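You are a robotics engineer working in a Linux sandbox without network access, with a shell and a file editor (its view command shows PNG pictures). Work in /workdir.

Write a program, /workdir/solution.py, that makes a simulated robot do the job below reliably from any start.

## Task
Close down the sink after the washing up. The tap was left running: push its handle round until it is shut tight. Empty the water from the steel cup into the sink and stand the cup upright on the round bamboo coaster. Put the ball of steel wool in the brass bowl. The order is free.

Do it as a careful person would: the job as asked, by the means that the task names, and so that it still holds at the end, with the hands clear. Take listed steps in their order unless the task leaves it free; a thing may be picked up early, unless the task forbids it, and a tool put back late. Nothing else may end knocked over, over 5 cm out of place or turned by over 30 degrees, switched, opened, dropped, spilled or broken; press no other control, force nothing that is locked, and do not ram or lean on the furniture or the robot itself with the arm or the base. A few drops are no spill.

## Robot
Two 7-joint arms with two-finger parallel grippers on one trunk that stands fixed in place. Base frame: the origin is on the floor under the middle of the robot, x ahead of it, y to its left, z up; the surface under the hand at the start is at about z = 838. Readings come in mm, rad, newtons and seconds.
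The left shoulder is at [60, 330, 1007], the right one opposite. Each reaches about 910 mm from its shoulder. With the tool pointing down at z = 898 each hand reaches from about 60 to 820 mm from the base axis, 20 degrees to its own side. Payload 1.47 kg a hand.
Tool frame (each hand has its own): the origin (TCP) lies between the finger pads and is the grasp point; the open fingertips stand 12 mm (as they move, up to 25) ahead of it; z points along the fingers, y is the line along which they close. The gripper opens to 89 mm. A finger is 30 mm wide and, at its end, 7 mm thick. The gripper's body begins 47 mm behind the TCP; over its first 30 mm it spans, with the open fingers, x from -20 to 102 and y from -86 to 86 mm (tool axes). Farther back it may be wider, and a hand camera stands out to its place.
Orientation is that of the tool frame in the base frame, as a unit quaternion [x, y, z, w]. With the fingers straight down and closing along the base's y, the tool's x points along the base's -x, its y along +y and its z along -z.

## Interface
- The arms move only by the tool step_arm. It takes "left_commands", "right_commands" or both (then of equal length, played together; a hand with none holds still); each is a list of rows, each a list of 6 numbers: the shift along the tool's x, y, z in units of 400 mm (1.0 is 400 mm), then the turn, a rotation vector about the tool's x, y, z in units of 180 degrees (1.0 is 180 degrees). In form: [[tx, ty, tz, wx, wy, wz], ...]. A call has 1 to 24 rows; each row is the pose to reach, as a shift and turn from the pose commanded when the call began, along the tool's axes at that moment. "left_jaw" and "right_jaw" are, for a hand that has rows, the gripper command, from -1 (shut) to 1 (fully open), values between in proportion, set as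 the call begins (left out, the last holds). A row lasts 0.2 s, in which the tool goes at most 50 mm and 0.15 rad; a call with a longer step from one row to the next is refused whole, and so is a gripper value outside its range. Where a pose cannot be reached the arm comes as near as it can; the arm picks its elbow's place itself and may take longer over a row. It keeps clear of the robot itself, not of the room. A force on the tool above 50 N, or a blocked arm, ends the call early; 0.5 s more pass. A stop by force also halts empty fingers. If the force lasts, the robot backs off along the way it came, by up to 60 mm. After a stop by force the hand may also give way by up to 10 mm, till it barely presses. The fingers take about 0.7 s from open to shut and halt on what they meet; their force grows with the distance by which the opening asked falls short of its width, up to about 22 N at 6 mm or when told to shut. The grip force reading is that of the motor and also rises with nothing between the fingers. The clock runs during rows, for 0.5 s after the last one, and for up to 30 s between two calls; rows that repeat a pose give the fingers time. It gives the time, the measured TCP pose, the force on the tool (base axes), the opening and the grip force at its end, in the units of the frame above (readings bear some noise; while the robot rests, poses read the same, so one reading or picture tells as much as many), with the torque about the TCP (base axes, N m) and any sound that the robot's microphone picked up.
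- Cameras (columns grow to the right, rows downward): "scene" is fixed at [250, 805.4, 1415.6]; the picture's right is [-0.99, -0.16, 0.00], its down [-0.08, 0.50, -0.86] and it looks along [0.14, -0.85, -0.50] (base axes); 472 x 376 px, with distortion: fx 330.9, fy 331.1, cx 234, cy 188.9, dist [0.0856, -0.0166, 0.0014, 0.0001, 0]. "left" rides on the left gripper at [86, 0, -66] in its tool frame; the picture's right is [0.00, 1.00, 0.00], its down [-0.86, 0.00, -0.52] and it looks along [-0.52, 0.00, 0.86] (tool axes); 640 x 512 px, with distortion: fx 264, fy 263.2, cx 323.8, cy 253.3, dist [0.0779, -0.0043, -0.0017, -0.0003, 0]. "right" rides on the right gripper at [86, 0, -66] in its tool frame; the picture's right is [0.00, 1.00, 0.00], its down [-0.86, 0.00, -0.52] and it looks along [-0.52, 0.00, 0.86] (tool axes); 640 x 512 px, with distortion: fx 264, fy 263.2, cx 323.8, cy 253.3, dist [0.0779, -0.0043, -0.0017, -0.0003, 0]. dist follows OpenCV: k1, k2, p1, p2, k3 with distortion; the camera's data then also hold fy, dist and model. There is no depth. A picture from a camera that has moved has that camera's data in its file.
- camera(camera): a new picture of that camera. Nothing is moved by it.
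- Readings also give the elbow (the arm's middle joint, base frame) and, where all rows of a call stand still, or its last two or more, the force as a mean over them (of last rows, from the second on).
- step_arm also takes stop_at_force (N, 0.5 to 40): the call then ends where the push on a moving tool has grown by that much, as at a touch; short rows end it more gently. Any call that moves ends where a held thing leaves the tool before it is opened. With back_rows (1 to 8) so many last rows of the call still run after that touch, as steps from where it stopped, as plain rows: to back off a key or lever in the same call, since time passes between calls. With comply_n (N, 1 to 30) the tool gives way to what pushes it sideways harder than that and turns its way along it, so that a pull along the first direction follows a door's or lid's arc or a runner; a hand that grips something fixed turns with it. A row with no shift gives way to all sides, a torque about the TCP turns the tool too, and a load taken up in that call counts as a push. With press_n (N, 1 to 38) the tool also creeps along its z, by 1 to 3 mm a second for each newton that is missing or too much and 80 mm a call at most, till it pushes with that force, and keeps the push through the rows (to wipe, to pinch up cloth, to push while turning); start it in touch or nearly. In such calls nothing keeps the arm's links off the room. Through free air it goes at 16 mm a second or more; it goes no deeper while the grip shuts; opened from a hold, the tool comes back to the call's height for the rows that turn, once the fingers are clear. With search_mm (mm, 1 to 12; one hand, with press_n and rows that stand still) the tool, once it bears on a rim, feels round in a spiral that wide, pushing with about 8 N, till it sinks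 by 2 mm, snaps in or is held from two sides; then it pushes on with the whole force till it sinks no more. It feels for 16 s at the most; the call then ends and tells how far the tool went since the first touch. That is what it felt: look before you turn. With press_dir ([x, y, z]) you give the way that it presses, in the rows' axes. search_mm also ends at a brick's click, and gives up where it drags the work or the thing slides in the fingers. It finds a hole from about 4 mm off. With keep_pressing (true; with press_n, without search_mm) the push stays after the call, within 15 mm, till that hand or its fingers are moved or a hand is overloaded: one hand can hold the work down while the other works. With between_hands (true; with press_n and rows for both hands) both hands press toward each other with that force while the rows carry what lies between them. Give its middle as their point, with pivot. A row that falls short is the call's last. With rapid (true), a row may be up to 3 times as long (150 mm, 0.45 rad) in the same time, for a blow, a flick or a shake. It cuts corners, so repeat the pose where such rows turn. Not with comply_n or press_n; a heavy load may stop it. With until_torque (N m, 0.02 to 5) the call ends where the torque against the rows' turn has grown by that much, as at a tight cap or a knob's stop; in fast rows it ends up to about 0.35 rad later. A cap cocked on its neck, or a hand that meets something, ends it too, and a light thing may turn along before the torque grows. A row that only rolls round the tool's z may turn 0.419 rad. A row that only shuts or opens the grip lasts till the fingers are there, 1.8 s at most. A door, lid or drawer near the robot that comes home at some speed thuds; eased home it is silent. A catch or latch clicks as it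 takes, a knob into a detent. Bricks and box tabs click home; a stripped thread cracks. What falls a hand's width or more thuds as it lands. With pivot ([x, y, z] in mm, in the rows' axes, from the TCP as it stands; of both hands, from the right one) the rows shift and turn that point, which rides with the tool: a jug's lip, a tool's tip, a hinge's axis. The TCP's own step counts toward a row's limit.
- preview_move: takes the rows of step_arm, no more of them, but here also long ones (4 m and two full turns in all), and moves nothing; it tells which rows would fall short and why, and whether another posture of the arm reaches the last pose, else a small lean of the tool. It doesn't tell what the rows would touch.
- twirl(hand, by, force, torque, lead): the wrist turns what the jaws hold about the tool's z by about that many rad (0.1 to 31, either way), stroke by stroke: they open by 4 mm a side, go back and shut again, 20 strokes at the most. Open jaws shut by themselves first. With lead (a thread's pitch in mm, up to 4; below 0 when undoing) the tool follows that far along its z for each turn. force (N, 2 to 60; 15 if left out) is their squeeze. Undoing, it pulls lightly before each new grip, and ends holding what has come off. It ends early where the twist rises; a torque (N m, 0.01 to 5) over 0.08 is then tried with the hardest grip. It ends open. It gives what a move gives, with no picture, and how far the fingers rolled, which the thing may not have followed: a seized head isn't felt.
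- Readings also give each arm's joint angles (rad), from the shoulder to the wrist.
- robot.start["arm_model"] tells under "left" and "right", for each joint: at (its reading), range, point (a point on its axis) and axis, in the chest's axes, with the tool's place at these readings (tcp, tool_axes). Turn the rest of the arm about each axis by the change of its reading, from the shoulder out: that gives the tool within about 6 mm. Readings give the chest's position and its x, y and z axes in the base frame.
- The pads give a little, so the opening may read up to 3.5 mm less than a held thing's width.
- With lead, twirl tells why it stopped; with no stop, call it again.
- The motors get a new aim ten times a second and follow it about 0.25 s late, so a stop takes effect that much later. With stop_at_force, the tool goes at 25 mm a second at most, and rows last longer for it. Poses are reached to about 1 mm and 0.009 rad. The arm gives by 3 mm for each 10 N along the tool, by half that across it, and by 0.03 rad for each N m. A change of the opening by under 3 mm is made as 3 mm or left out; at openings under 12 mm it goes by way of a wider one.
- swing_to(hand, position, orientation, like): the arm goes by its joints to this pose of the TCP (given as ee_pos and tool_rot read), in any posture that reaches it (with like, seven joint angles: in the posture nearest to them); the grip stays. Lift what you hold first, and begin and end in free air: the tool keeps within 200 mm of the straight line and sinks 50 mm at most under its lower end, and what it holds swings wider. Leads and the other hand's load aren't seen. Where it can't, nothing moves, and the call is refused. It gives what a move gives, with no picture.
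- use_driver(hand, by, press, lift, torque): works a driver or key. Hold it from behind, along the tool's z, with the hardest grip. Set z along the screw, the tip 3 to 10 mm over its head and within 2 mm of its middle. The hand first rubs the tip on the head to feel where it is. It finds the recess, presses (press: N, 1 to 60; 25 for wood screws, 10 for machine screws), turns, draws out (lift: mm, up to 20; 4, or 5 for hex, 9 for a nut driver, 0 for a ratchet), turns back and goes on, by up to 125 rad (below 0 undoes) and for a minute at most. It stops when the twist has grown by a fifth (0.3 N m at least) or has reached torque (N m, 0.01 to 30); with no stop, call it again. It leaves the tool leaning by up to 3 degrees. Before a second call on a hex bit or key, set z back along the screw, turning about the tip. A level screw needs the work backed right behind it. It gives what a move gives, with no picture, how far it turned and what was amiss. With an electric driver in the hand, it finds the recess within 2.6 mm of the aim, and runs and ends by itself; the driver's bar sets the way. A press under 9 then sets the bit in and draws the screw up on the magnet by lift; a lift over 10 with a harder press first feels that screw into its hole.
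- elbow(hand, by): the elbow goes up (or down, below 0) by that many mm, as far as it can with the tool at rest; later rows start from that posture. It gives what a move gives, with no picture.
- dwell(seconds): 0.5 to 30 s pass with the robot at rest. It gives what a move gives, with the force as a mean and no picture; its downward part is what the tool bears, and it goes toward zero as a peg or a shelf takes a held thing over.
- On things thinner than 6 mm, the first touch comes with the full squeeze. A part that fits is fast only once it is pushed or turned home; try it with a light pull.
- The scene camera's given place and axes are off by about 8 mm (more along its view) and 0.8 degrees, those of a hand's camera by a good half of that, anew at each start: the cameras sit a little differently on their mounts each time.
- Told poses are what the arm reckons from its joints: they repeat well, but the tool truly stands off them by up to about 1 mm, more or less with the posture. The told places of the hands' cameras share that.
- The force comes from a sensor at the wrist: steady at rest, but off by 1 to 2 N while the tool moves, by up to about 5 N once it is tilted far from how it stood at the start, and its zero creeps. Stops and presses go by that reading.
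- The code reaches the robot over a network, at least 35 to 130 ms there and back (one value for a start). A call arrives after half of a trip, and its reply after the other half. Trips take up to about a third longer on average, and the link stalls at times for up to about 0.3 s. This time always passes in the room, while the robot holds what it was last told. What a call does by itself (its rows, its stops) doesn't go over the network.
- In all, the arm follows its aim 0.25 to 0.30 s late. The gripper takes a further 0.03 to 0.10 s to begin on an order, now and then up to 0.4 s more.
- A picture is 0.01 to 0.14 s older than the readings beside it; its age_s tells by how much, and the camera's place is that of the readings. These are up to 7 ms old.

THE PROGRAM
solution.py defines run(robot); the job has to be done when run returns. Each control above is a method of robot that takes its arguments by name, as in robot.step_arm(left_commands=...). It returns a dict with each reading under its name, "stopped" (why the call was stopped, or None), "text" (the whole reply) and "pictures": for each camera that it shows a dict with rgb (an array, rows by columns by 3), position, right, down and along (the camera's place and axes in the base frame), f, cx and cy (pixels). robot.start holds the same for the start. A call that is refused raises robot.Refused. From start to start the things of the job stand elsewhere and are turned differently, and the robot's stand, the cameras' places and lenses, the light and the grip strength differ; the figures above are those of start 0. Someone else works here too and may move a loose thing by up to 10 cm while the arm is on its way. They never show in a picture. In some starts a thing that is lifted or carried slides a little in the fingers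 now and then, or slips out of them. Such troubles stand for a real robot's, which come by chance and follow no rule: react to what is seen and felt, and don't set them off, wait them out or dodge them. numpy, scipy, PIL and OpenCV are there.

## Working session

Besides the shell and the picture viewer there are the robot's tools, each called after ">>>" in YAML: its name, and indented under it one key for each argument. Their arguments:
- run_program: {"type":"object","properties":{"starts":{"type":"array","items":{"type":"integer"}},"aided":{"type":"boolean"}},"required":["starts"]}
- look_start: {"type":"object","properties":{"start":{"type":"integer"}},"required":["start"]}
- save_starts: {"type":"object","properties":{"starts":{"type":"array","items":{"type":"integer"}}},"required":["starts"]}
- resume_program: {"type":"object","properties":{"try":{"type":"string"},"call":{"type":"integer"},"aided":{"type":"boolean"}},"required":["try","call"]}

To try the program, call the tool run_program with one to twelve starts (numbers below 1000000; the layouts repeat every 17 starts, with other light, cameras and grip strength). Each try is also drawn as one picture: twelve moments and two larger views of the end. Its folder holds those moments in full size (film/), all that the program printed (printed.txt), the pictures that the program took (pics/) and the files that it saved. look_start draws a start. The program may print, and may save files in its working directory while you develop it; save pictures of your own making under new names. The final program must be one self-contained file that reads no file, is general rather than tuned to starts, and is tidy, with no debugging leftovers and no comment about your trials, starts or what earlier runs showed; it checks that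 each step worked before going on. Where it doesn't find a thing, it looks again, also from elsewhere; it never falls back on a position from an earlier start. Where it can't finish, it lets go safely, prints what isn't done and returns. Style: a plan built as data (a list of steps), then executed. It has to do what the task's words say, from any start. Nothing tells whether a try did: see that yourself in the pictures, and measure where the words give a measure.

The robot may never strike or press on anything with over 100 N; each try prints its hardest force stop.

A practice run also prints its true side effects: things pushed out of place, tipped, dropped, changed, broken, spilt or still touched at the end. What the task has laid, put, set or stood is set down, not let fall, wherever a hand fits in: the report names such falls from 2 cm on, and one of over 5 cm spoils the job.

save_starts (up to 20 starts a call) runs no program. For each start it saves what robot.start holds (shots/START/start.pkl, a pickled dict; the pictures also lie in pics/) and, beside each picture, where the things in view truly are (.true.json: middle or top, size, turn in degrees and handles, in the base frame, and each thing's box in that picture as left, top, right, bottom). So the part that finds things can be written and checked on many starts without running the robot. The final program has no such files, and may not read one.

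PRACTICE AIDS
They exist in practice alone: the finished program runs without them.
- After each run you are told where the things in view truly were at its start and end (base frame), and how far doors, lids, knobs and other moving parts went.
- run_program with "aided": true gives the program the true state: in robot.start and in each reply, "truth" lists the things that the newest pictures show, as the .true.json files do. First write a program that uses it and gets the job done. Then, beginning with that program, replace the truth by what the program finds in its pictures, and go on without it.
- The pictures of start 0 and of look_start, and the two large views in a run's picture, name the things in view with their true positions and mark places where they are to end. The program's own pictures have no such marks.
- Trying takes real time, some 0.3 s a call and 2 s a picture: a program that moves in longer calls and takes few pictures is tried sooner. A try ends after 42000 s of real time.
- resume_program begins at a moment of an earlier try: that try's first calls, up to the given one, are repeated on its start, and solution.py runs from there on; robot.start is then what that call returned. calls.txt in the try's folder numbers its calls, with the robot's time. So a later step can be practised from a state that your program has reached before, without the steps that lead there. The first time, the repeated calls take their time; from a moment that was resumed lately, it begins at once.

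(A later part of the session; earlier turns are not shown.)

>>> run_program:
  starts: [45,31,32,33,34,41]

```text
start 45: the program ran to its end; ended at 203 s after 114 calls; force stops 0; side effects: none; picture: runs/010_start45/film.png
truly, at the start (base frame, mm): kitchen tap middle [745.0, -212.0, 1033.0], turned to 55.0 degrees (shut 0.0, open 90.0); steel cup middle [352.0, 107.0, 891.0], turned 100.0 degrees; steel sink middle [560.0, -205.0, 755.0], turned -90.0 degrees; bamboo coaster middle [477.0, 272.0, 841.0], turned 80.0 degrees; steel scourer middle [680.0, 288.0, 855.0], turned 82.0 degrees; bell metal bowl middle [486.0, 403.0, 861.0], turned 120.0 degrees
truly, at the end (base frame, mm): kitchen tap middle [742.0, -205.0, 1033.0], turned to -0.0 degrees (shut 0.0, open 90.0); steel cup middle [477.0, 272.0, 897.0], turned 111.0 degrees; steel sink middle [560.0, -205.0, 755.0], turned -90.0 degrees; bamboo coaster middle [477.0, 272.0, 841.0], turned 80.0 degrees; steel scourer middle [489.0, 401.0, 865.0], turned 9.0 degrees; bell metal bowl middle [486.0, 404.0, 861.0], turned 121.0 degrees; white mug middle [627.0, 420.0, 887.0], turned 80.0 degrees; sponge middle [738.0, 155.0, 938.0]; kitchen left window bolt middle [771.0, 82.0, 1128.0], slid to 32.0 (shut 0.0, open 32.0); dish soap dispenser middle [738.0, 155.0, 882.0], turned -90.0 degrees; white mug middle [724.0, 408.0, 887.0], turned -50.0 degrees; white mug middle [620.0, 540.0, 887.0], turned 90.0 degrees; kitchen right window bolt middle [771.0, -21.0, 1128.0], slid to 32.0 (shut 0.0, open 32.0); wooden spatula middle [701.0, 540.0, 954.0], turned 91.0 degrees
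truly, parts that move: kitchen tap turns from 0 (shut) to 90 (open) degrees: 55 at the start, -0 to 55 on the way, -0 at the end; kitchen left window bolt slides from 0 (shut) to 32 (open) mm: 32 at the start, 32 to 32 on the way, 32 at the end; kitchen right window bolt slides from 0 (shut) to 32 (open) mm: 32 at the start, 32 to 32 on the way, 32 at the end; kitchen right window turns from 0 (shut) to 85 (open) degrees: 0 at the start, 0 to 0 on the way, 0 at the end
Trouble: the fingers met something on their way to the handle.
All done.

start 31: the program ran to its end; ended at 195 s after 110 calls; force stops 0; side effects: none; picture: runs/010_start31/film.png
truly, at the start (base frame, mm): kitchen tap middle [745.0, -162.0, 1033.0], turned to 55.0 degrees (shut 0.0, open 90.0); steel cup middle [339.0, 189.0, 891.0], turned -116.0 degrees; steel sink middle [560.0, -155.0, 755.0], turned -90.0 degrees; bamboo coaster middle [415.0, 349.0, 841.0], turned -115.0 degrees; steel scourer middle [573.0, 175.0, 855.0], turned -49.0 degrees; bell metal bowl middle [582.0, 320.0, 861.0], turned -107.0 degrees; kitchen light switch middle [141.0, -644.0, 1262.0], turned to 22.0 degrees (shut 0.0, open 22.0); yard light switch middle [109.0, -644.0, 1264.0], turned to 0.0 degrees (shut 0.0, open 22.0); exhaust fan switch middle [77.0, -644.0, 1264.0], turned to 0.0 degrees (shut 0.0, open 22.0); kitchen left window bolt middle [771.0, 132.0, 1128.0], slid to 32.0 (shut 0.0, open 32.0)
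truly, at the end (base frame, mm): kitchen tap middle [742.0, -155.0, 1033.0], turned to -0.0 degrees (shut 0.0, open 90.0); steel cup middle [418.0, 347.0, 897.0], turned -110.0 degrees; steel sink middle [560.0, -155.0, 755.0], turned -90.0 degrees; bamboo coaster middle [415.0, 349.0, 841.0], turned -115.0 degrees; steel scourer middle [584.0, 321.0, 865.0], turned 81.0 degrees; bell metal bowl middle [582.0, 320.0, 861.0], turned -107.0 degrees; kitchen light switch middle [141.0, -644.0, 1262.0], turned to 22.0 degrees (shut 0.0, open 22.0); yard light switch middle [109.0, -644.0, 1264.0], turned to 0.0 degrees (shut 0.0, open 22.0); exhaust fan switch middle [77.0, -644.0, 1264.0], turned to 0.0 degrees (shut 0.0, open 22.0); white mug middle [627.0, 470.0, 887.0], turned 80.0 degrees; wash shed light switch middle [45.0, -644.0, 1262.0], turned to 22.0 degrees (shut 0.0, open 22.0); sponge middle [738.0, 206.0, 938.0]; kitchen left window bolt middle [771.0, 132.0, 1128.0], slid to 32.0 (shut 0.0, open 32.0); dish soap dispenser middle [738.0, 205.0, 882.0], turned -90.0 degrees; white mug middle [724.0, 458.0, 887.0], turned -50.0 degrees; white mug middle [620.0, 591.0, 887.0], turned 90.0 degrees
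truly, parts that move: kitchen tap turns from 0 (shut) to 90 (open) degrees: 55 at the start, -0 to 55 on the way, -0 at the end; kitchen light switch turns from 0 (shut) to 22 (open) degrees: 22 at the start, 22 to 22 on the way, 22 at the end; yard light switch turns from 0 (shut) to 22 (open) degrees: 0 at the start, 0 to 0 on the way, 0 at the end; exhaust fan switch turns from 0 (shut) to 22 (open) degrees: 0 at the start, 0 to 0 on the way, 0 at the end; kitchen left window bolt slides from 0 (shut) to 32 (open) mm: 32 at the start, 32 to 32 on the way, 32 at the end; kitchen right window bolt slides from 0 (shut) to 32 (open) mm: 32 at the start, 32 to 32 on the way, 32 at the end; kitchen right window turns from 0 (shut) to 85 (open) degrees: 0 at the start, 0 to 0 on the way, 0 at the end; wash shed light switch turns from 0 (shut) to 22 (open) degrees: 22 at the start, 22 to 22 on the way, 22 at the end
All done.

start 32: the program ran to its end; ended at 164 s after 92 calls; force stops 0; side effects: none; picture: runs/010_start32/film.png
truly, at the start (base frame, mm): kitchen tap middle [745.0, -212.0, 1033.0], turned to 55.0 degrees (shut 0.0, open 90.0); steel cup middle [389.0, 99.0, 891.0], turned -166.0 degrees; steel sink middle [560.0, -205.0, 755.0], turned -90.0 degrees; bamboo coaster middle [417.0, 430.0, 841.0], turned -91.0 degrees; steel scourer middle [583.0, 61.0, 855.0], turned 82.0 degrees; bell metal bowl middle [509.0, 245.0, 861.0], turned -171.0 degrees
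truly, at the end (base frame, mm): steel cup middle [418.0, 426.0, 897.0], turned -139.0 degrees; steel sink middle [560.0, -205.0, 755.0], turned -90.0 degrees; bamboo coaster middle [417.0, 430.0, 841.0], turned -91.0 degrees; steel scourer middle [510.0, 245.0, 865.0], turned 78.0 degrees; bell metal bowl middle [508.0, 246.0, 861.0], turned -171.0 degrees; white mug middle [627.0, 420.0, 887.0], turned 80.0 degrees; sponge middle [738.0, 155.0, 938.0]; white mug middle [620.0, 540.0, 887.0], turned 90.0 degrees; white mug middle [724.0, 408.0, 887.0], turned -50.0 degrees; kitchen left window bolt middle [771.0, 82.0, 1128.0], slid to 32.0 (shut 0.0, open 32.0); wooden spatula middle [701.0, 540.0, 954.0], turned 91.0 degrees; dish soap dispenser middle [738.0, 155.0, 882.0], turned -90.0 degrees; white mug middle [716.0, 513.0, 887.0], turned 40.0 degrees; dish drainer middle [672.0, 547.0, 877.0], turned -90.0 degrees; kitchen right window bolt middle [771.0, -21.0, 1128.0], slid to 32.0 (shut 0.0, open 32.0)
truly, parts that move: kitchen tap turns from 0 (shut) to 90 (open) degrees: 55 at the start, -0 to 55 on the way, 0 at the end; kitchen left window bolt slides from 0 (shut) to 32 (open) mm: 32 at the start, 32 to 32 on the way, 32 at the end; kitchen right window bolt slides from 0 (shut) to 32 (open) mm: 32 at the start, 32 to 32 on the way, 32 at the end; kitchen right window turns from 0 (shut) to 85 (open) degrees: 0 at the start, 0 to 0 on the way, 0 at the end
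All done.

start 33: the program ran to its end; ended at 147 s after 86 calls; force stops 0; side effects: none; picture: runs/010_start33/film.png
truly, at the start (base frame, mm): kitchen tap middle [745.0, -212.0, 1033.0], turned to 55.0 degrees (shut 0.0, open 90.0); steel cup middle [475.0, 110.0, 891.0], turned 4.0 degrees; steel sink middle [560.0, -205.0, 755.0], turned -90.0 degrees; bamboo coaster middle [339.0, 276.0, 841.0], turned 75.0 degrees; steel scourer middle [612.0, 133.0, 855.0], turned 95.0 degrees; bell metal bowl middle [525.0, 268.0, 861.0], turned 90.0 degrees; kitchen light switch middle [141.0, -694.0, 1262.0], turned to 22.0 degrees (shut 0.0, open 22.0); yard light switch middle [109.0, -694.0, 1264.0], turned to 0.0 degrees (shut 0.0, open 22.0); exhaust fan switch middle [77.0, -694.0, 1264.0], turned to 0.0 degrees (shut 0.0, open 22.0); kitchen left window bolt middle [771.0, 82.0, 1128.0], slid to 32.0 (shut 0.0, open 32.0)
truly, at the end (base frame, mm): kitchen tap middle [742.0, -205.0, 1033.0], turned to -0.0 degrees (shut 0.0, open 90.0); steel cup middle [340.0, 273.0, 897.0], turned 24.0 degrees; steel sink middle [560.0, -205.0, 755.0], turned -90.0 degrees; bamboo coaster middle [339.0, 276.0, 841.0], turned 75.0 degrees; steel scourer middle [524.0, 267.0, 865.0], turned 124.0 degrees; bell metal bowl middle [525.0, 268.0, 861.0], turned 90.0 degrees; white mug middle [627.0, 420.0, 887.0], turned 80.0 degrees; sponge middle [738.0, 155.0, 938.0]; kitchen left window bolt middle [771.0, 82.0, 1128.0], slid to 32.0 (shut 0.0, open 32.0); dish soap dispenser middle [738.0, 155.0, 882.0], turned -90.0 degrees; white mug middle [724.0, 408.0, 887.0], turned -50.0 degrees; kitchen right window bolt middle [771.0, -21.0, 1128.0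], slid to 32.0 (shut 0.0, open 32.0); wooden spatula middle [701.0, 540.0, 954.0], turned 91.0 degrees
truly, parts that move: kitchen tap turns from 0 (shut) to 90 (open) degrees: 55 at the start, -0 to 55 on the way, -0 at the end; kitchen light switch turns from 0 (shut) to 22 (open) degrees: 22 at the start, 22 to 22 on the way, 22 at the end; yard light switch turns from 0 (shut) to 22 (open) degrees: 0 at the start, 0 to 0 on the way, 0 at the end; exhaust fan switch turns from 0 (shut) to 22 (open) degrees: 0 at the start, 0 to 0 on the way, 0 at the end; kitchen left window bolt slides from 0 (shut) to 32 (open) mm: 32 at the start, 32 to 32 on the way, 32 at the end; kitchen right window bolt slides from 0 (shut) to 32 (open) mm: 32 at the start, 32 to 32 on the way, 32 at the end; kitchen right window turns from 0 (shut) to 85 (open) degrees: 0 at the start, 0 to 0 on the way, 0 at the end
All done.

start 34: the program ran to its end; ended at 151 s after 88 calls; force stops 0; side effects: none; picture: runs/010_start34/film.png
truly, at the start (base frame, mm): kitchen tap middle [695.0, -212.0, 1033.0], turned to 55.0 degrees (shut 0.0, open 90.0); steel cup middle [398.0, 192.0, 891.0], turned -139.0 degrees; steel sink middle [510.0, -205.0, 755.0], turned -90.0 degrees; bamboo coaster middle [389.0, 350.0, 841.0], turned -94.0 degrees; steel scourer middle [562.0, 90.0, 855.0], turned 81.0 degrees; bell metal bowl middle [551.0, 258.0, 861.0], turned -132.0 degrees; kitchen left window bolt middle [721.0, 82.0, 1128.0], slid to 32.0 (shut 0.0, open 32.0); kitchen right window bolt middle [721.0, -21.0, 1128.0], slid to 32.0 (shut 0.0, open 32.0); sponge middle [688.0, 155.0, 938.0]
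truly, at the end (base frame, mm): kitchen tap middle [692.0, -205.0, 1033.0], turned to -0.0 degrees (shut 0.0, open 90.0); steel cup middle [390.0, 347.0, 897.0], turned -116.0 degrees; steel sink middle [510.0, -205.0, 755.0], turned -90.0 degrees; bamboo coaster middle [389.0, 350.0, 841.0], turned -94.0 degrees; steel scourer middle [552.0, 257.0, 865.0], turned 143.0 degrees; bell metal bowl middle [550.0, 258.0, 861.0], turned -133.0 degrees; white mug middle [577.0, 420.0, 887.0], turned 80.0 degrees; sponge middle [688.0, 155.0, 938.0]; kitchen left window bolt middle [721.0, 82.0, 1128.0], slid to 32.0 (shut 0.0, open 32.0); dish soap dispenser middle [688.0, 155.0, 882.0], turned -90.0 degrees; white mug middle [674.0, 408.0, 887.0], turned -50.0 degrees; white mug middle [570.0, 541.0, 887.0], turned 90.0 degrees; kitchen right window bolt middle [721.0, -21.0, 1128.0], slid to 32.0 (shut 0.0, open 32.0); wooden spatula middle [651.0, 540.0, 954.0], turned 91.0 degrees
truly, parts that move: kitchen tap turns from 0 (shut) to 90 (open) degrees: 55 at the start, -0 to 55 on the way, -0 at the end; kitchen left window bolt slides from 0 (shut) to 32 (open) mm: 32 at the start, 32 to 32 on the way, 32 at the end; kitchen right window bolt slides from 0 (shut) to 32 (open) mm: 32 at the start, 32 to 32 on the way, 32 at the end; kitchen right window turns from 0 (shut) to 85 (open) degrees: 0 at the start, 0 to 0 on the way, 0 at the end
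All done.

start 41: the program ran to its end; ended at 190 s after 113 calls; force stops 0; side effects: none; picture: runs/010_start41/film.png
truly, at the start (base frame, mm): kitchen tap middle [845.0, -312.0, 1033.0], turned to 55.0 degrees (shut 0.0, open 90.0); steel cup middle [463.0, 8.0, 891.0], turned 155.0 degrees; steel sink middle [660.0, -305.0, 755.0], turned -90.0 degrees; bamboo coaster middle [516.0, 300.0, 841.0], turned -74.0 degrees; steel scourer middle [643.0, 30.0, 855.0], turned -94.0 degrees; bell metal bowl middle [581.0, 157.0, 861.0], turned 19.0 degrees
truly, at the end (base frame, mm): kitchen tap middle [842.0, -305.0, 1033.0], turned to -0.0 degrees (shut 0.0, open 90.0); steel cup middle [518.0, 299.0, 897.0], turned -178.0 degrees; steel sink middle [660.0, -305.0, 755.0], turned -90.0 degrees; bamboo coaster middle [516.0, 300.0, 841.0], turned -74.0 degrees; steel scourer middle [580.0, 158.0, 865.0], turned -93.0 degrees; bell metal bowl middle [581.0, 157.0, 861.0], turned 19.0 degrees; white mug middle [727.0, 320.0, 887.0], turned 80.0 degrees; sponge middle [838.0, 55.0, 938.0]; kitchen left window bolt middle [871.0, -18.0, 1128.0], slid to 32.0 (shut 0.0, open 32.0); dish soap dispenser middle [838.0, 55.0, 882.0], turned -90.0 degrees; white mug middle [824.0, 308.0, 887.0], turned -50.0 degrees; white mug middle [720.0, 440.0, 887.0], turned 90.0 degrees
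truly, parts that move: kitchen tap turns from 0 (shut) to 90 (open) degrees: 55 at the start, -0 to 55 on the way, -0 at the end; kitchen left window bolt slides from 0 (shut) to 32 (open) mm: 32 at the start, 32 to 32 on the way, 32 at the end; kitchen right window bolt slides from 0 (shut) to 32 (open) mm: 32 at the start, 32 to 32 on the way, 32 at the end; kitchen right window turns from 0 (shut) to 85 (open) degrees: 0 at the start, 0 to 0 on the way, 0 at the end
Trouble: the fingers met something on their way to the handle.
Trouble: the left hand did not get to its goal (stopped in row 6 (left hand): the held thing left the tool; the commanded pose is now the measured one).
All done.
```

```bash
cd /workdir && ls runs | tail -30 && wc -l dev/main.py && cat dev/main.py | sed -n 1,330p
```

```text
002_start0
003_start0
004_start0
005_start7
006_start7
007_start12
007_start7
007_start9
008_start18
008_start19
008_start20
008_start21
008_start22
008_start23
008_start25
008_start27
009_start28
009_start30
010_start31
010_start32
010_start33
010_start34
010_start41
010_start45
895 dev/main.py
"""Close down the sink: shut the tap, empty the cup and stand it on the coaster, put the steel wool in the bowl.

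The right hand works the tap, the left hand the loose things. Everything is found with the hands' cameras.
Lengths are in mm, angles in degrees, forces in newtons.
"""
from collections import namedtuple

import cv2
import numpy as np
from scipy.optimize import least_squares
from scipy.spatial.transform import Rotation

X, Y, Z = np.eye(3)
COUNTER = 838.0
OPEN = 89.0

# The sink unit, measured from the middle of the basin.
SINK = np.array([176.0, 246.0])
COUNTER_FRONT, WALL, COUNTER_RIGHT, COUNTER_LEFT = -265.0, 238.0, -490.0, 860.0
TAP = np.array([190.0, 0.0, 1040.0])
POURING_SPOT = np.array([-50.0, 90.0])


class Trouble(Exception):
    """Something did not go as it should."""


# ---------------------------------------------------------------- pictures

def blur(image, sigma):
    return cv2.GaussianBlur(image, (0, 0), sigma)


def ramp(value, low, high):
    return np.clip((value - low) / (high - low), 0, 1)


def softened(directions, noise):
    """Complex numbers brought to about length one, or less where they are as weak as noise."""
    return directions / (abs(directions) + noise)


def slopes(image):
    dx, dy = np.gradient(image)
    return softened(dx + 1j * dy, 0.02)


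def level_grid(low, high, z, step):
    x, y = np.meshgrid(np.arange(low[0], high[0], step), np.arange(low[1], high[1], step), indexing="ij")
    return np.stack([x, y, np.full_like(x, z)], -1)


def circle(centre, radius):
    angle = np.linspace(0, 2 * np.pi, 16, endpoint=False)[:, None]
    return centre + radius * (np.cos(angle) * X + np.sin(angle) * Y)


def apart(a, b):
    return np.linalg.norm(np.subtract(a[:2], b[:2]))


class View:
    """A hand camera's picture, with its pose and the part that the gripper leaves free."""

    def __init__(self, picture, tcp, tool, opening, mount):
        self.rgb = np.asarray(picture["rgb"], np.float32)
        self.focal = np.array([picture["f"], picture.get("fy", picture["f"])])
        self.centre = np.array([picture["cx"], picture["cy"]])
        self.dist = picture.get("dist", [0] * 5)
        self.told_eye = np.array(picture["position"], float)
        self.told_axes = np.array([picture[axis] for axis in ("right", "down", "along")], float).T
        self.eye, self.axes = self.pose(mount)
        self.free = np.ones(self.rgb.shape[:2], np.uint8)
        self.free[-45:] = 0
        half, tip = opening / 2, min(24, 24 - (opening - 55) / 3)
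        finger = (18, [(half - 3, tip + 3), (half + 10, tip + 3), (half - 3, -60), (half + 40, -50)])
        knuckle = (22, [(half + 3, tip - 48), (half + 40, tip - 48), (0, -66), (95, -50)])
        for width, profile in (finger, knuckle):
            for side in (-1, 1):
                self.hide(tcp + np.array([(x, side * y, z) for x in (-width, width) for y, z in profile]) @ tool.T)

    def pose(self, mount):
        """The camera's place and axes if it sits off by mount (a shift and a rotation vector in its own axes)."""
        turn = Rotation.from_rotvec(np.radians(mount[3:])).as_matrix()
        return self.told_eye + self.told_axes @ mount[:3], self.told_axes @ turn

    def pixels(self, points):
        local = (points - self.eye) @ self.axes
        x, y = (np.clip(local[..., i] / np.maximum(local[..., 2], 1), -2.5, 2.5) for i in (0, 1))
        k1, k2, p1, p2, k3 = self.dist
        r2 = np.minimum(x * x + y * y, 3)
        gain = 1 + r2 * (k1 + r2 * (k2 + r2 * k3))
        u = x * gain + 2 * p1 * x * y + p2 * (r2 + 2 * x * x)
        v = y * gain + 2 * p2 * x * y + p1 * (r2 + 2 * y * y)
        return np.stack([u, v], -1) * self.focal + self.centre

    def hide(self, points):
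        """Leaves out what lies behind the convex body with these corners."""
        cv2.fillConvexPoly(self.free, cv2.convexHull(self.pixels(points).astype(np.int32)), 0)

    def edge_fit(self, points, directions):
        """How well the picture's edges run along the directions at the points: a mean from -1 to 1 for each row."""
        dv, du = np.gradient(blur(np.log(self.rgb.mean(-1) + 8), 1))
        edges = softened((du + 1j * dv) ** 2, 0.001) * self.free
        uv = self.pixels(points)
        way = (self.pixels(points + directions) - uv) @ [1, 1j]
        u, v = np.moveaxis(np.clip(np.round(uv).astype(int), 0, np.array(edges.shape[::-1]) - 1), -1, 0)
        return -(edges[v, u] * np.exp(-2j * np.angle(way))).real.mean(-1)


class Flat:
    """A view laid out on a level grid, as brightness and as tints relative to a given one."""

    def __init__(self, view, grid, tint=(0, 0)):
        uv = view.pixels(grid).astype(np.float32)
        rgb = cv2.remap(view.rgb, uv, None, cv2.INTER_LINEAR, borderMode=cv2.BORDER_REPLICATE)
        red, green, blue = np.moveaxis(np.log(rgb + 8), -1, 0)
        self.step = grid[1, 0, 0] - grid[0, 0, 0]
        rays = grid - view.eye
        steep = np.hypot(rays[..., 0], rays[..., 1]) < -2.2 * rays[..., 2]
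        self.free = (cv2.remap(view.free, uv, None, cv2.INTER_NEAREST) > 0) & steep
        self.light = (red + green + blue) / 3
        self.warm = blur(red - blue, 1) - np.float32(tint[0])
        self.green = blur(green - (red + blue) / 2, 1) - np.float32(tint[1])

    def band(self, value, inner, outer, order=0, core=(0, 0)):
        """For each centre, the sum of value over the visible part of a ring round it, and the share that is visible.

        With a core the ring runs round a rectangle of these half sizes. With an order the values are directions
        at that multiple of their angle, and count as far as they agree with the ring's outward normal.
        """
        reach, half = int((outer + max(core)) / self.step) + 1, self.step / 2
        x, y = np.mgrid[-reach:reach + 1, -reach:reach + 1] * self.step
        outward = x - np.clip(x, -core[0], core[0]) + 1j * (y - np.clip(y, -core[1], core[1]))
        ring = ramp(abs(outward), inner - half, inner + half) * ramp(abs(outward), outer + half, outer - half)
        ring /= ring.sum()
        turned = ring * np.exp(1j * order * np.angle(outward))

        def summed(image, kernel):
            return cv2.filter2D(np.float32(image * self.free), -1, np.float32(kernel), borderType=cv2.BORDER_CONSTANT)

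        total = summed(value.real, turned.real) + (summed(value.imag, turned.imag) if order else 0)
        return np.array([total, summed(1, ring)])

    def lines(self):
        """Thin dark lines, at twice the angle of their normal; bright lines have the other sign."""
        light = blur(self.light, 0.8)
        xx, xy, yy = (cv2.Sobel(light, -1, n, 2 - n, scale=0.25) for n in range(3))
        return softened(xx - yy + 2j * xy, 0.02)

    def grain(self):
        """The fine pattern, freed of shading."""
        grain = blur(self.light, 1) - blur(self.light, 6)
        return grain / (np.sqrt(blur(grain ** 2, 10)) + 0.01)


def vertex(three):
    """Where, from the middle one of three evenly spaced values, their parabola peaks."""
    return 0.5 * (three[0] - three[2]) / min(three[0] - 2 * three[1] + three[2], -1e-9)


def matching_spots(first, second, grid, usable):
    """Pairs of grid points at which two flats show the same patch of grain."""
    a, b = first.grain(), second.grain()
    shared = cv2.erode(np.uint8(first.free & second.free & usable), np.ones((21, 21), np.uint8))
    shared[:27] = shared[-27:] = shared[:, :27] = shared[:, -27:] = 0
    spots = cv2.goodFeaturesToTrack(a, 200, 0.05, 10, mask=shared, blockSize=9)
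    pairs = []
    for j, i in [] if spots is None else spots[:, 0].astype(int):
        fit = cv2.matchTemplate(b[i - 26:i + 27, j - 26:j + 27], a[i - 12:i + 13, j - 12:j + 13], cv2.TM_CCOEFF_NORMED)
        r, c = np.unravel_index(fit.argmax(), fit.shape)
        if fit[r, c] > 0.75 and 0 < r < 28 and 0 < c < 28:
            shift = np.array([r - 14 + vertex(fit[r - 1:r + 2, c]), c - 14 + vertex(fit[r, c - 1:c + 2]), 0])
            pairs.append((grid[i, j], grid[i, j] + first.step * shift))
    return np.reshape(pairs, (-1, 2, 3))


def calibrate(views, grid, usable):
    """Finds how the camera sits on its mount, so that the counter's grain agrees in all views, and corrects them."""
    flats = [Flat(view, grid) for view in views]
    sightings = []
    for i in range(len(views)):
        for j in range(i):
            pairs = matching_spots(flats[i], flats[j], grid, usable)
            sightings.append([(view, (pairs[:, k] - view.eye) @ view.axes) for k, view in enumerate((views[i], views[j]))])

    def on_counter(view, rays, mount):
        eye, axes = view.pose(mount)
        rays = rays @ axes.T
        return eye[:2] + rays[:, :2] * (COUNTER - eye[2]) / rays[:, 2:]

    def misfit(mount):
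        gaps = [(on_counter(*a, mount) - on_counter(*b, mount)).ravel() for a, b in sightings]
        return np.concatenate(gaps + [mount / [3, 3, 4, 0.3, 0.3, 0.3]])

    found = np.zeros(6)
    for scale in (3, 0.7):
        found = least_squares(misfit, found, loss="cauchy", f_scale=scale).x
    for view in views:
        view.eye, view.axes = view.pose(found)
    return found


# ---------------------------------------------------------------- what the things look like

def sink_signs(flat):
    """A dark rectangle with round corners."""
    usual = np.percentile(flat.light[flat.free], 70) if flat.free.any() else 0
    dark, core = ramp(flat.light, usual - 0.3, usual - 0.9), SINK - 50
    return [(0.6, flat.band(slopes(blur(flat.light, 1)), 49, 51, 1, core)),
            (0.4, flat.band(dark, 5, 45, 0, core)), (-0.4, flat.band(dark, 55, 75, 0, core))]


def cup_signs(flat):
    """A thin bright rim round a grey inside."""
    return [(1.0, flat.band(-flat.lines(), 42.5, 44, 2)), (-0.5, flat.band(ramp(flat.warm, 0.1, 0.4), 0, 38))]


def coaster_signs(flat):
    """A tan disc with a dark groove."""
    tan = ramp(flat.warm, 0.1, 0.35)
    return [(0.8, flat.band(flat.lines(), 33.5, 35, 2)), (0.4, flat.band(tan, 0, 39)), (-0.4, flat.band(tan, 44, 52))]


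def bowl_signs(flat):
    """A round golden edge, whatever lies within it."""
    gold = ramp(flat.warm, 0.3, 0.6) * ramp(flat.green, 0.05, 0.13)
    return [(0.5, flat.band(-slopes(flat.warm), 47.5, 49.5, 1)),
            (0.5, flat.band(gold, 40, 47)), (-0.5, flat.band(gold, 50, 57))]


def wool_signs(flat):
    """A patch of fine grey wires."""
    rough = blur(abs(blur(flat.light, 0.6) - blur(flat.light, 2)), 1.5)
    wires = ramp(rough, 0.03, 0.07) * ramp(flat.warm, 0.1, 0)
    return [(1.0, flat.band(wires, 8, 32)), (-0.7, flat.band(wires, 39, 48))]


def best_match(views, signs, grid, tint=(0, 0), allowed=True):
    """The score and place of the grid point that shows the signs best; less than half a sight counts for less."""
    score = 0
    for sign in zip(*[signs(Flat(view, grid, tint)) for view in views]):
        total, seen = sum(sums for _, sums in sign)
        score = score + sign[0][0] * total / np.maximum(seen, 0.5)
    best = np.unravel_index(np.where(allowed, score, -1).argmax(), score.shape)
    return score[best], grid[best]


def tap_outline(eye):
    """Points and directions on the outlines of the tap's stem, spout, cap and flange, from the top of the stem."""
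    parts = []
    for start, axis, radius in (((0, 0, -50), Z, 12), ((-60, 0, -55), X, 9.5)):
        middle = start + np.linspace(0, 35, 10)[:, None] * axis
        side = np.cross(axis, middle - eye)
        side *= radius / np.linalg.norm(side, axis=-1, keepdims=True)
        parts += [(middle + sign * side, np.tile(axis, (10, 1))) for sign in (-1, 1)]
    angle = np.linspace(-0.3, 3.4, 16)[:, None]
    for centre, up, radius in (((0, 0, 0), X, 12.5), ((42, 0, -55), Z, 26)):
        parts.append((centre + radius * (np.cos(angle) * Y + np.sin(angle) * up), np.cos(angle) * up - np.sin(angle) * Y))
    return [np.vstack(column) for column in zip(*parts)]


def find_tap(views, top):
    """The top of the tap's stem, sought near a guess, and the handle's angle from shut; None if either is not seen."""
    for reach, step in ((27, 3), (3, 0.5)):
        tops = top + np.mgrid[(slice(-reach, reach + step, step),) * 3].reshape(3, -1).T
        outlines = [tap_outline(view.eye - top) for view in views]
        body = np.mean([view.edge_fit(tops[:, None] + points, ways) for view, (points, ways) in zip(views, outlines)], 0)
        top = tops[body.argmax()]
    angles = np.arange(-10, 100.0)
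    turns = Rotation.from_rotvec(np.radians(angles)[:, None] * Z).as_matrix()
    edges = np.array([(-r, y, z) for r in range(16, 46, 2) for y in (-4.5, 4.5) for z in (0.5, -9)])
    handle = np.mean([view.edge_fit(top + np.swapaxes(turns @ edges.T, 1, 2), turns[:, None, :, 0]) for view in views], 0)
    return (top, angles[handle.argmax()]) if min(body.max(), handle.max()) > 0.42 else None


# A thing is sought at its levels (heights of what its signs describe) and needs the score `sure` there.
Thing = namedtuple("Thing", "name signs levels sure radius top")
CUP = Thing("steel cup", cup_signs, (COUNTER + 105, COUNTER + 111), 0.48, 44, COUNTER + 111)
COASTER = Thing("bamboo coaster", coaster_signs, (COUNTER + 6,), 0.6, 41, COUNTER + 6)
BOWL = Thing("brass bowl", bowl_signs, (COUNTER + 46,), 0.6, 49, COUNTER + 46)
WOOL = Thing("steel wool", wool_signs, (COUNTER + 24,), 0.58, 35, COUNTER + 35)
THINGS = (CUP, COASTER, BOWL, WOOL)
CUP_HEIGHT = 105.0


def cup_body(rim, axis):
    """Corners of a convex body round the cup, from the middle of its rim and the way to its foot."""
    return np.vstack([circle(rim, 46), circle(rim + CUP_HEIGHT * axis, 37)])


# ---------------------------------------------------------------- the arms

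FINGERS_DOWN = np.diag([-1.0, 1.0, -1.0])


def attitude(angles):
    """The tool's axes for a yaw (0: camera toward the robot), a lean about its y and a tilt about its x."""
    yaw, lean, tilt = angles
    return Rotation.from_euler("ZYX", [yaw, -lean, -tilt], degrees=True).as_matrix() @ FINGERS_DOWN


def gripper_points(opening):
    """Points on the outside of the fingers, the camera and the wrist, in the tool's frame."""
    fingers = [(x, side * (opening / 2 + y), z) for x in (-15, 15) for side in (-1, 1)
               for y, z in ((7, 22), (17, 0), (27, -24), (41, -47))]
    camera = [(x, y, z) for x, z in ((-20, -47), (40, -47), (70, -47), (102, -47), (115, -70)) for y in (-42, 0, 42)]
    return np.vstack([fingers, camera] + [circle(z * Z, radius) for z, radius in ((-80, 55), (-160, 60), (-247, 70))])


class Hand:
    """One arm: its newest readings, its moves and its camera."""

    def __init__(self, robot, side):
        self.robot, self.side, self.readings = robot, side, robot.start
        self.shoulder = np.array([60, 330 if side == "left" else -330, 1007.0])
        self.mount = np.zeros(6)
        self.goal = self.pos
        roll = np.degrees(self.read("joint angles")[6])
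        self.aim = np.array([180 + self.bearing(self.pos) + (roll if side == "left" else -roll), 0, 0])

    def read(self, name):
        return np.array(self.readings[f"{self.side}_{name}"], float)

    @property
    def pos(self):
        return self.read("ee_pos")

    @property
    def rot(self):
```

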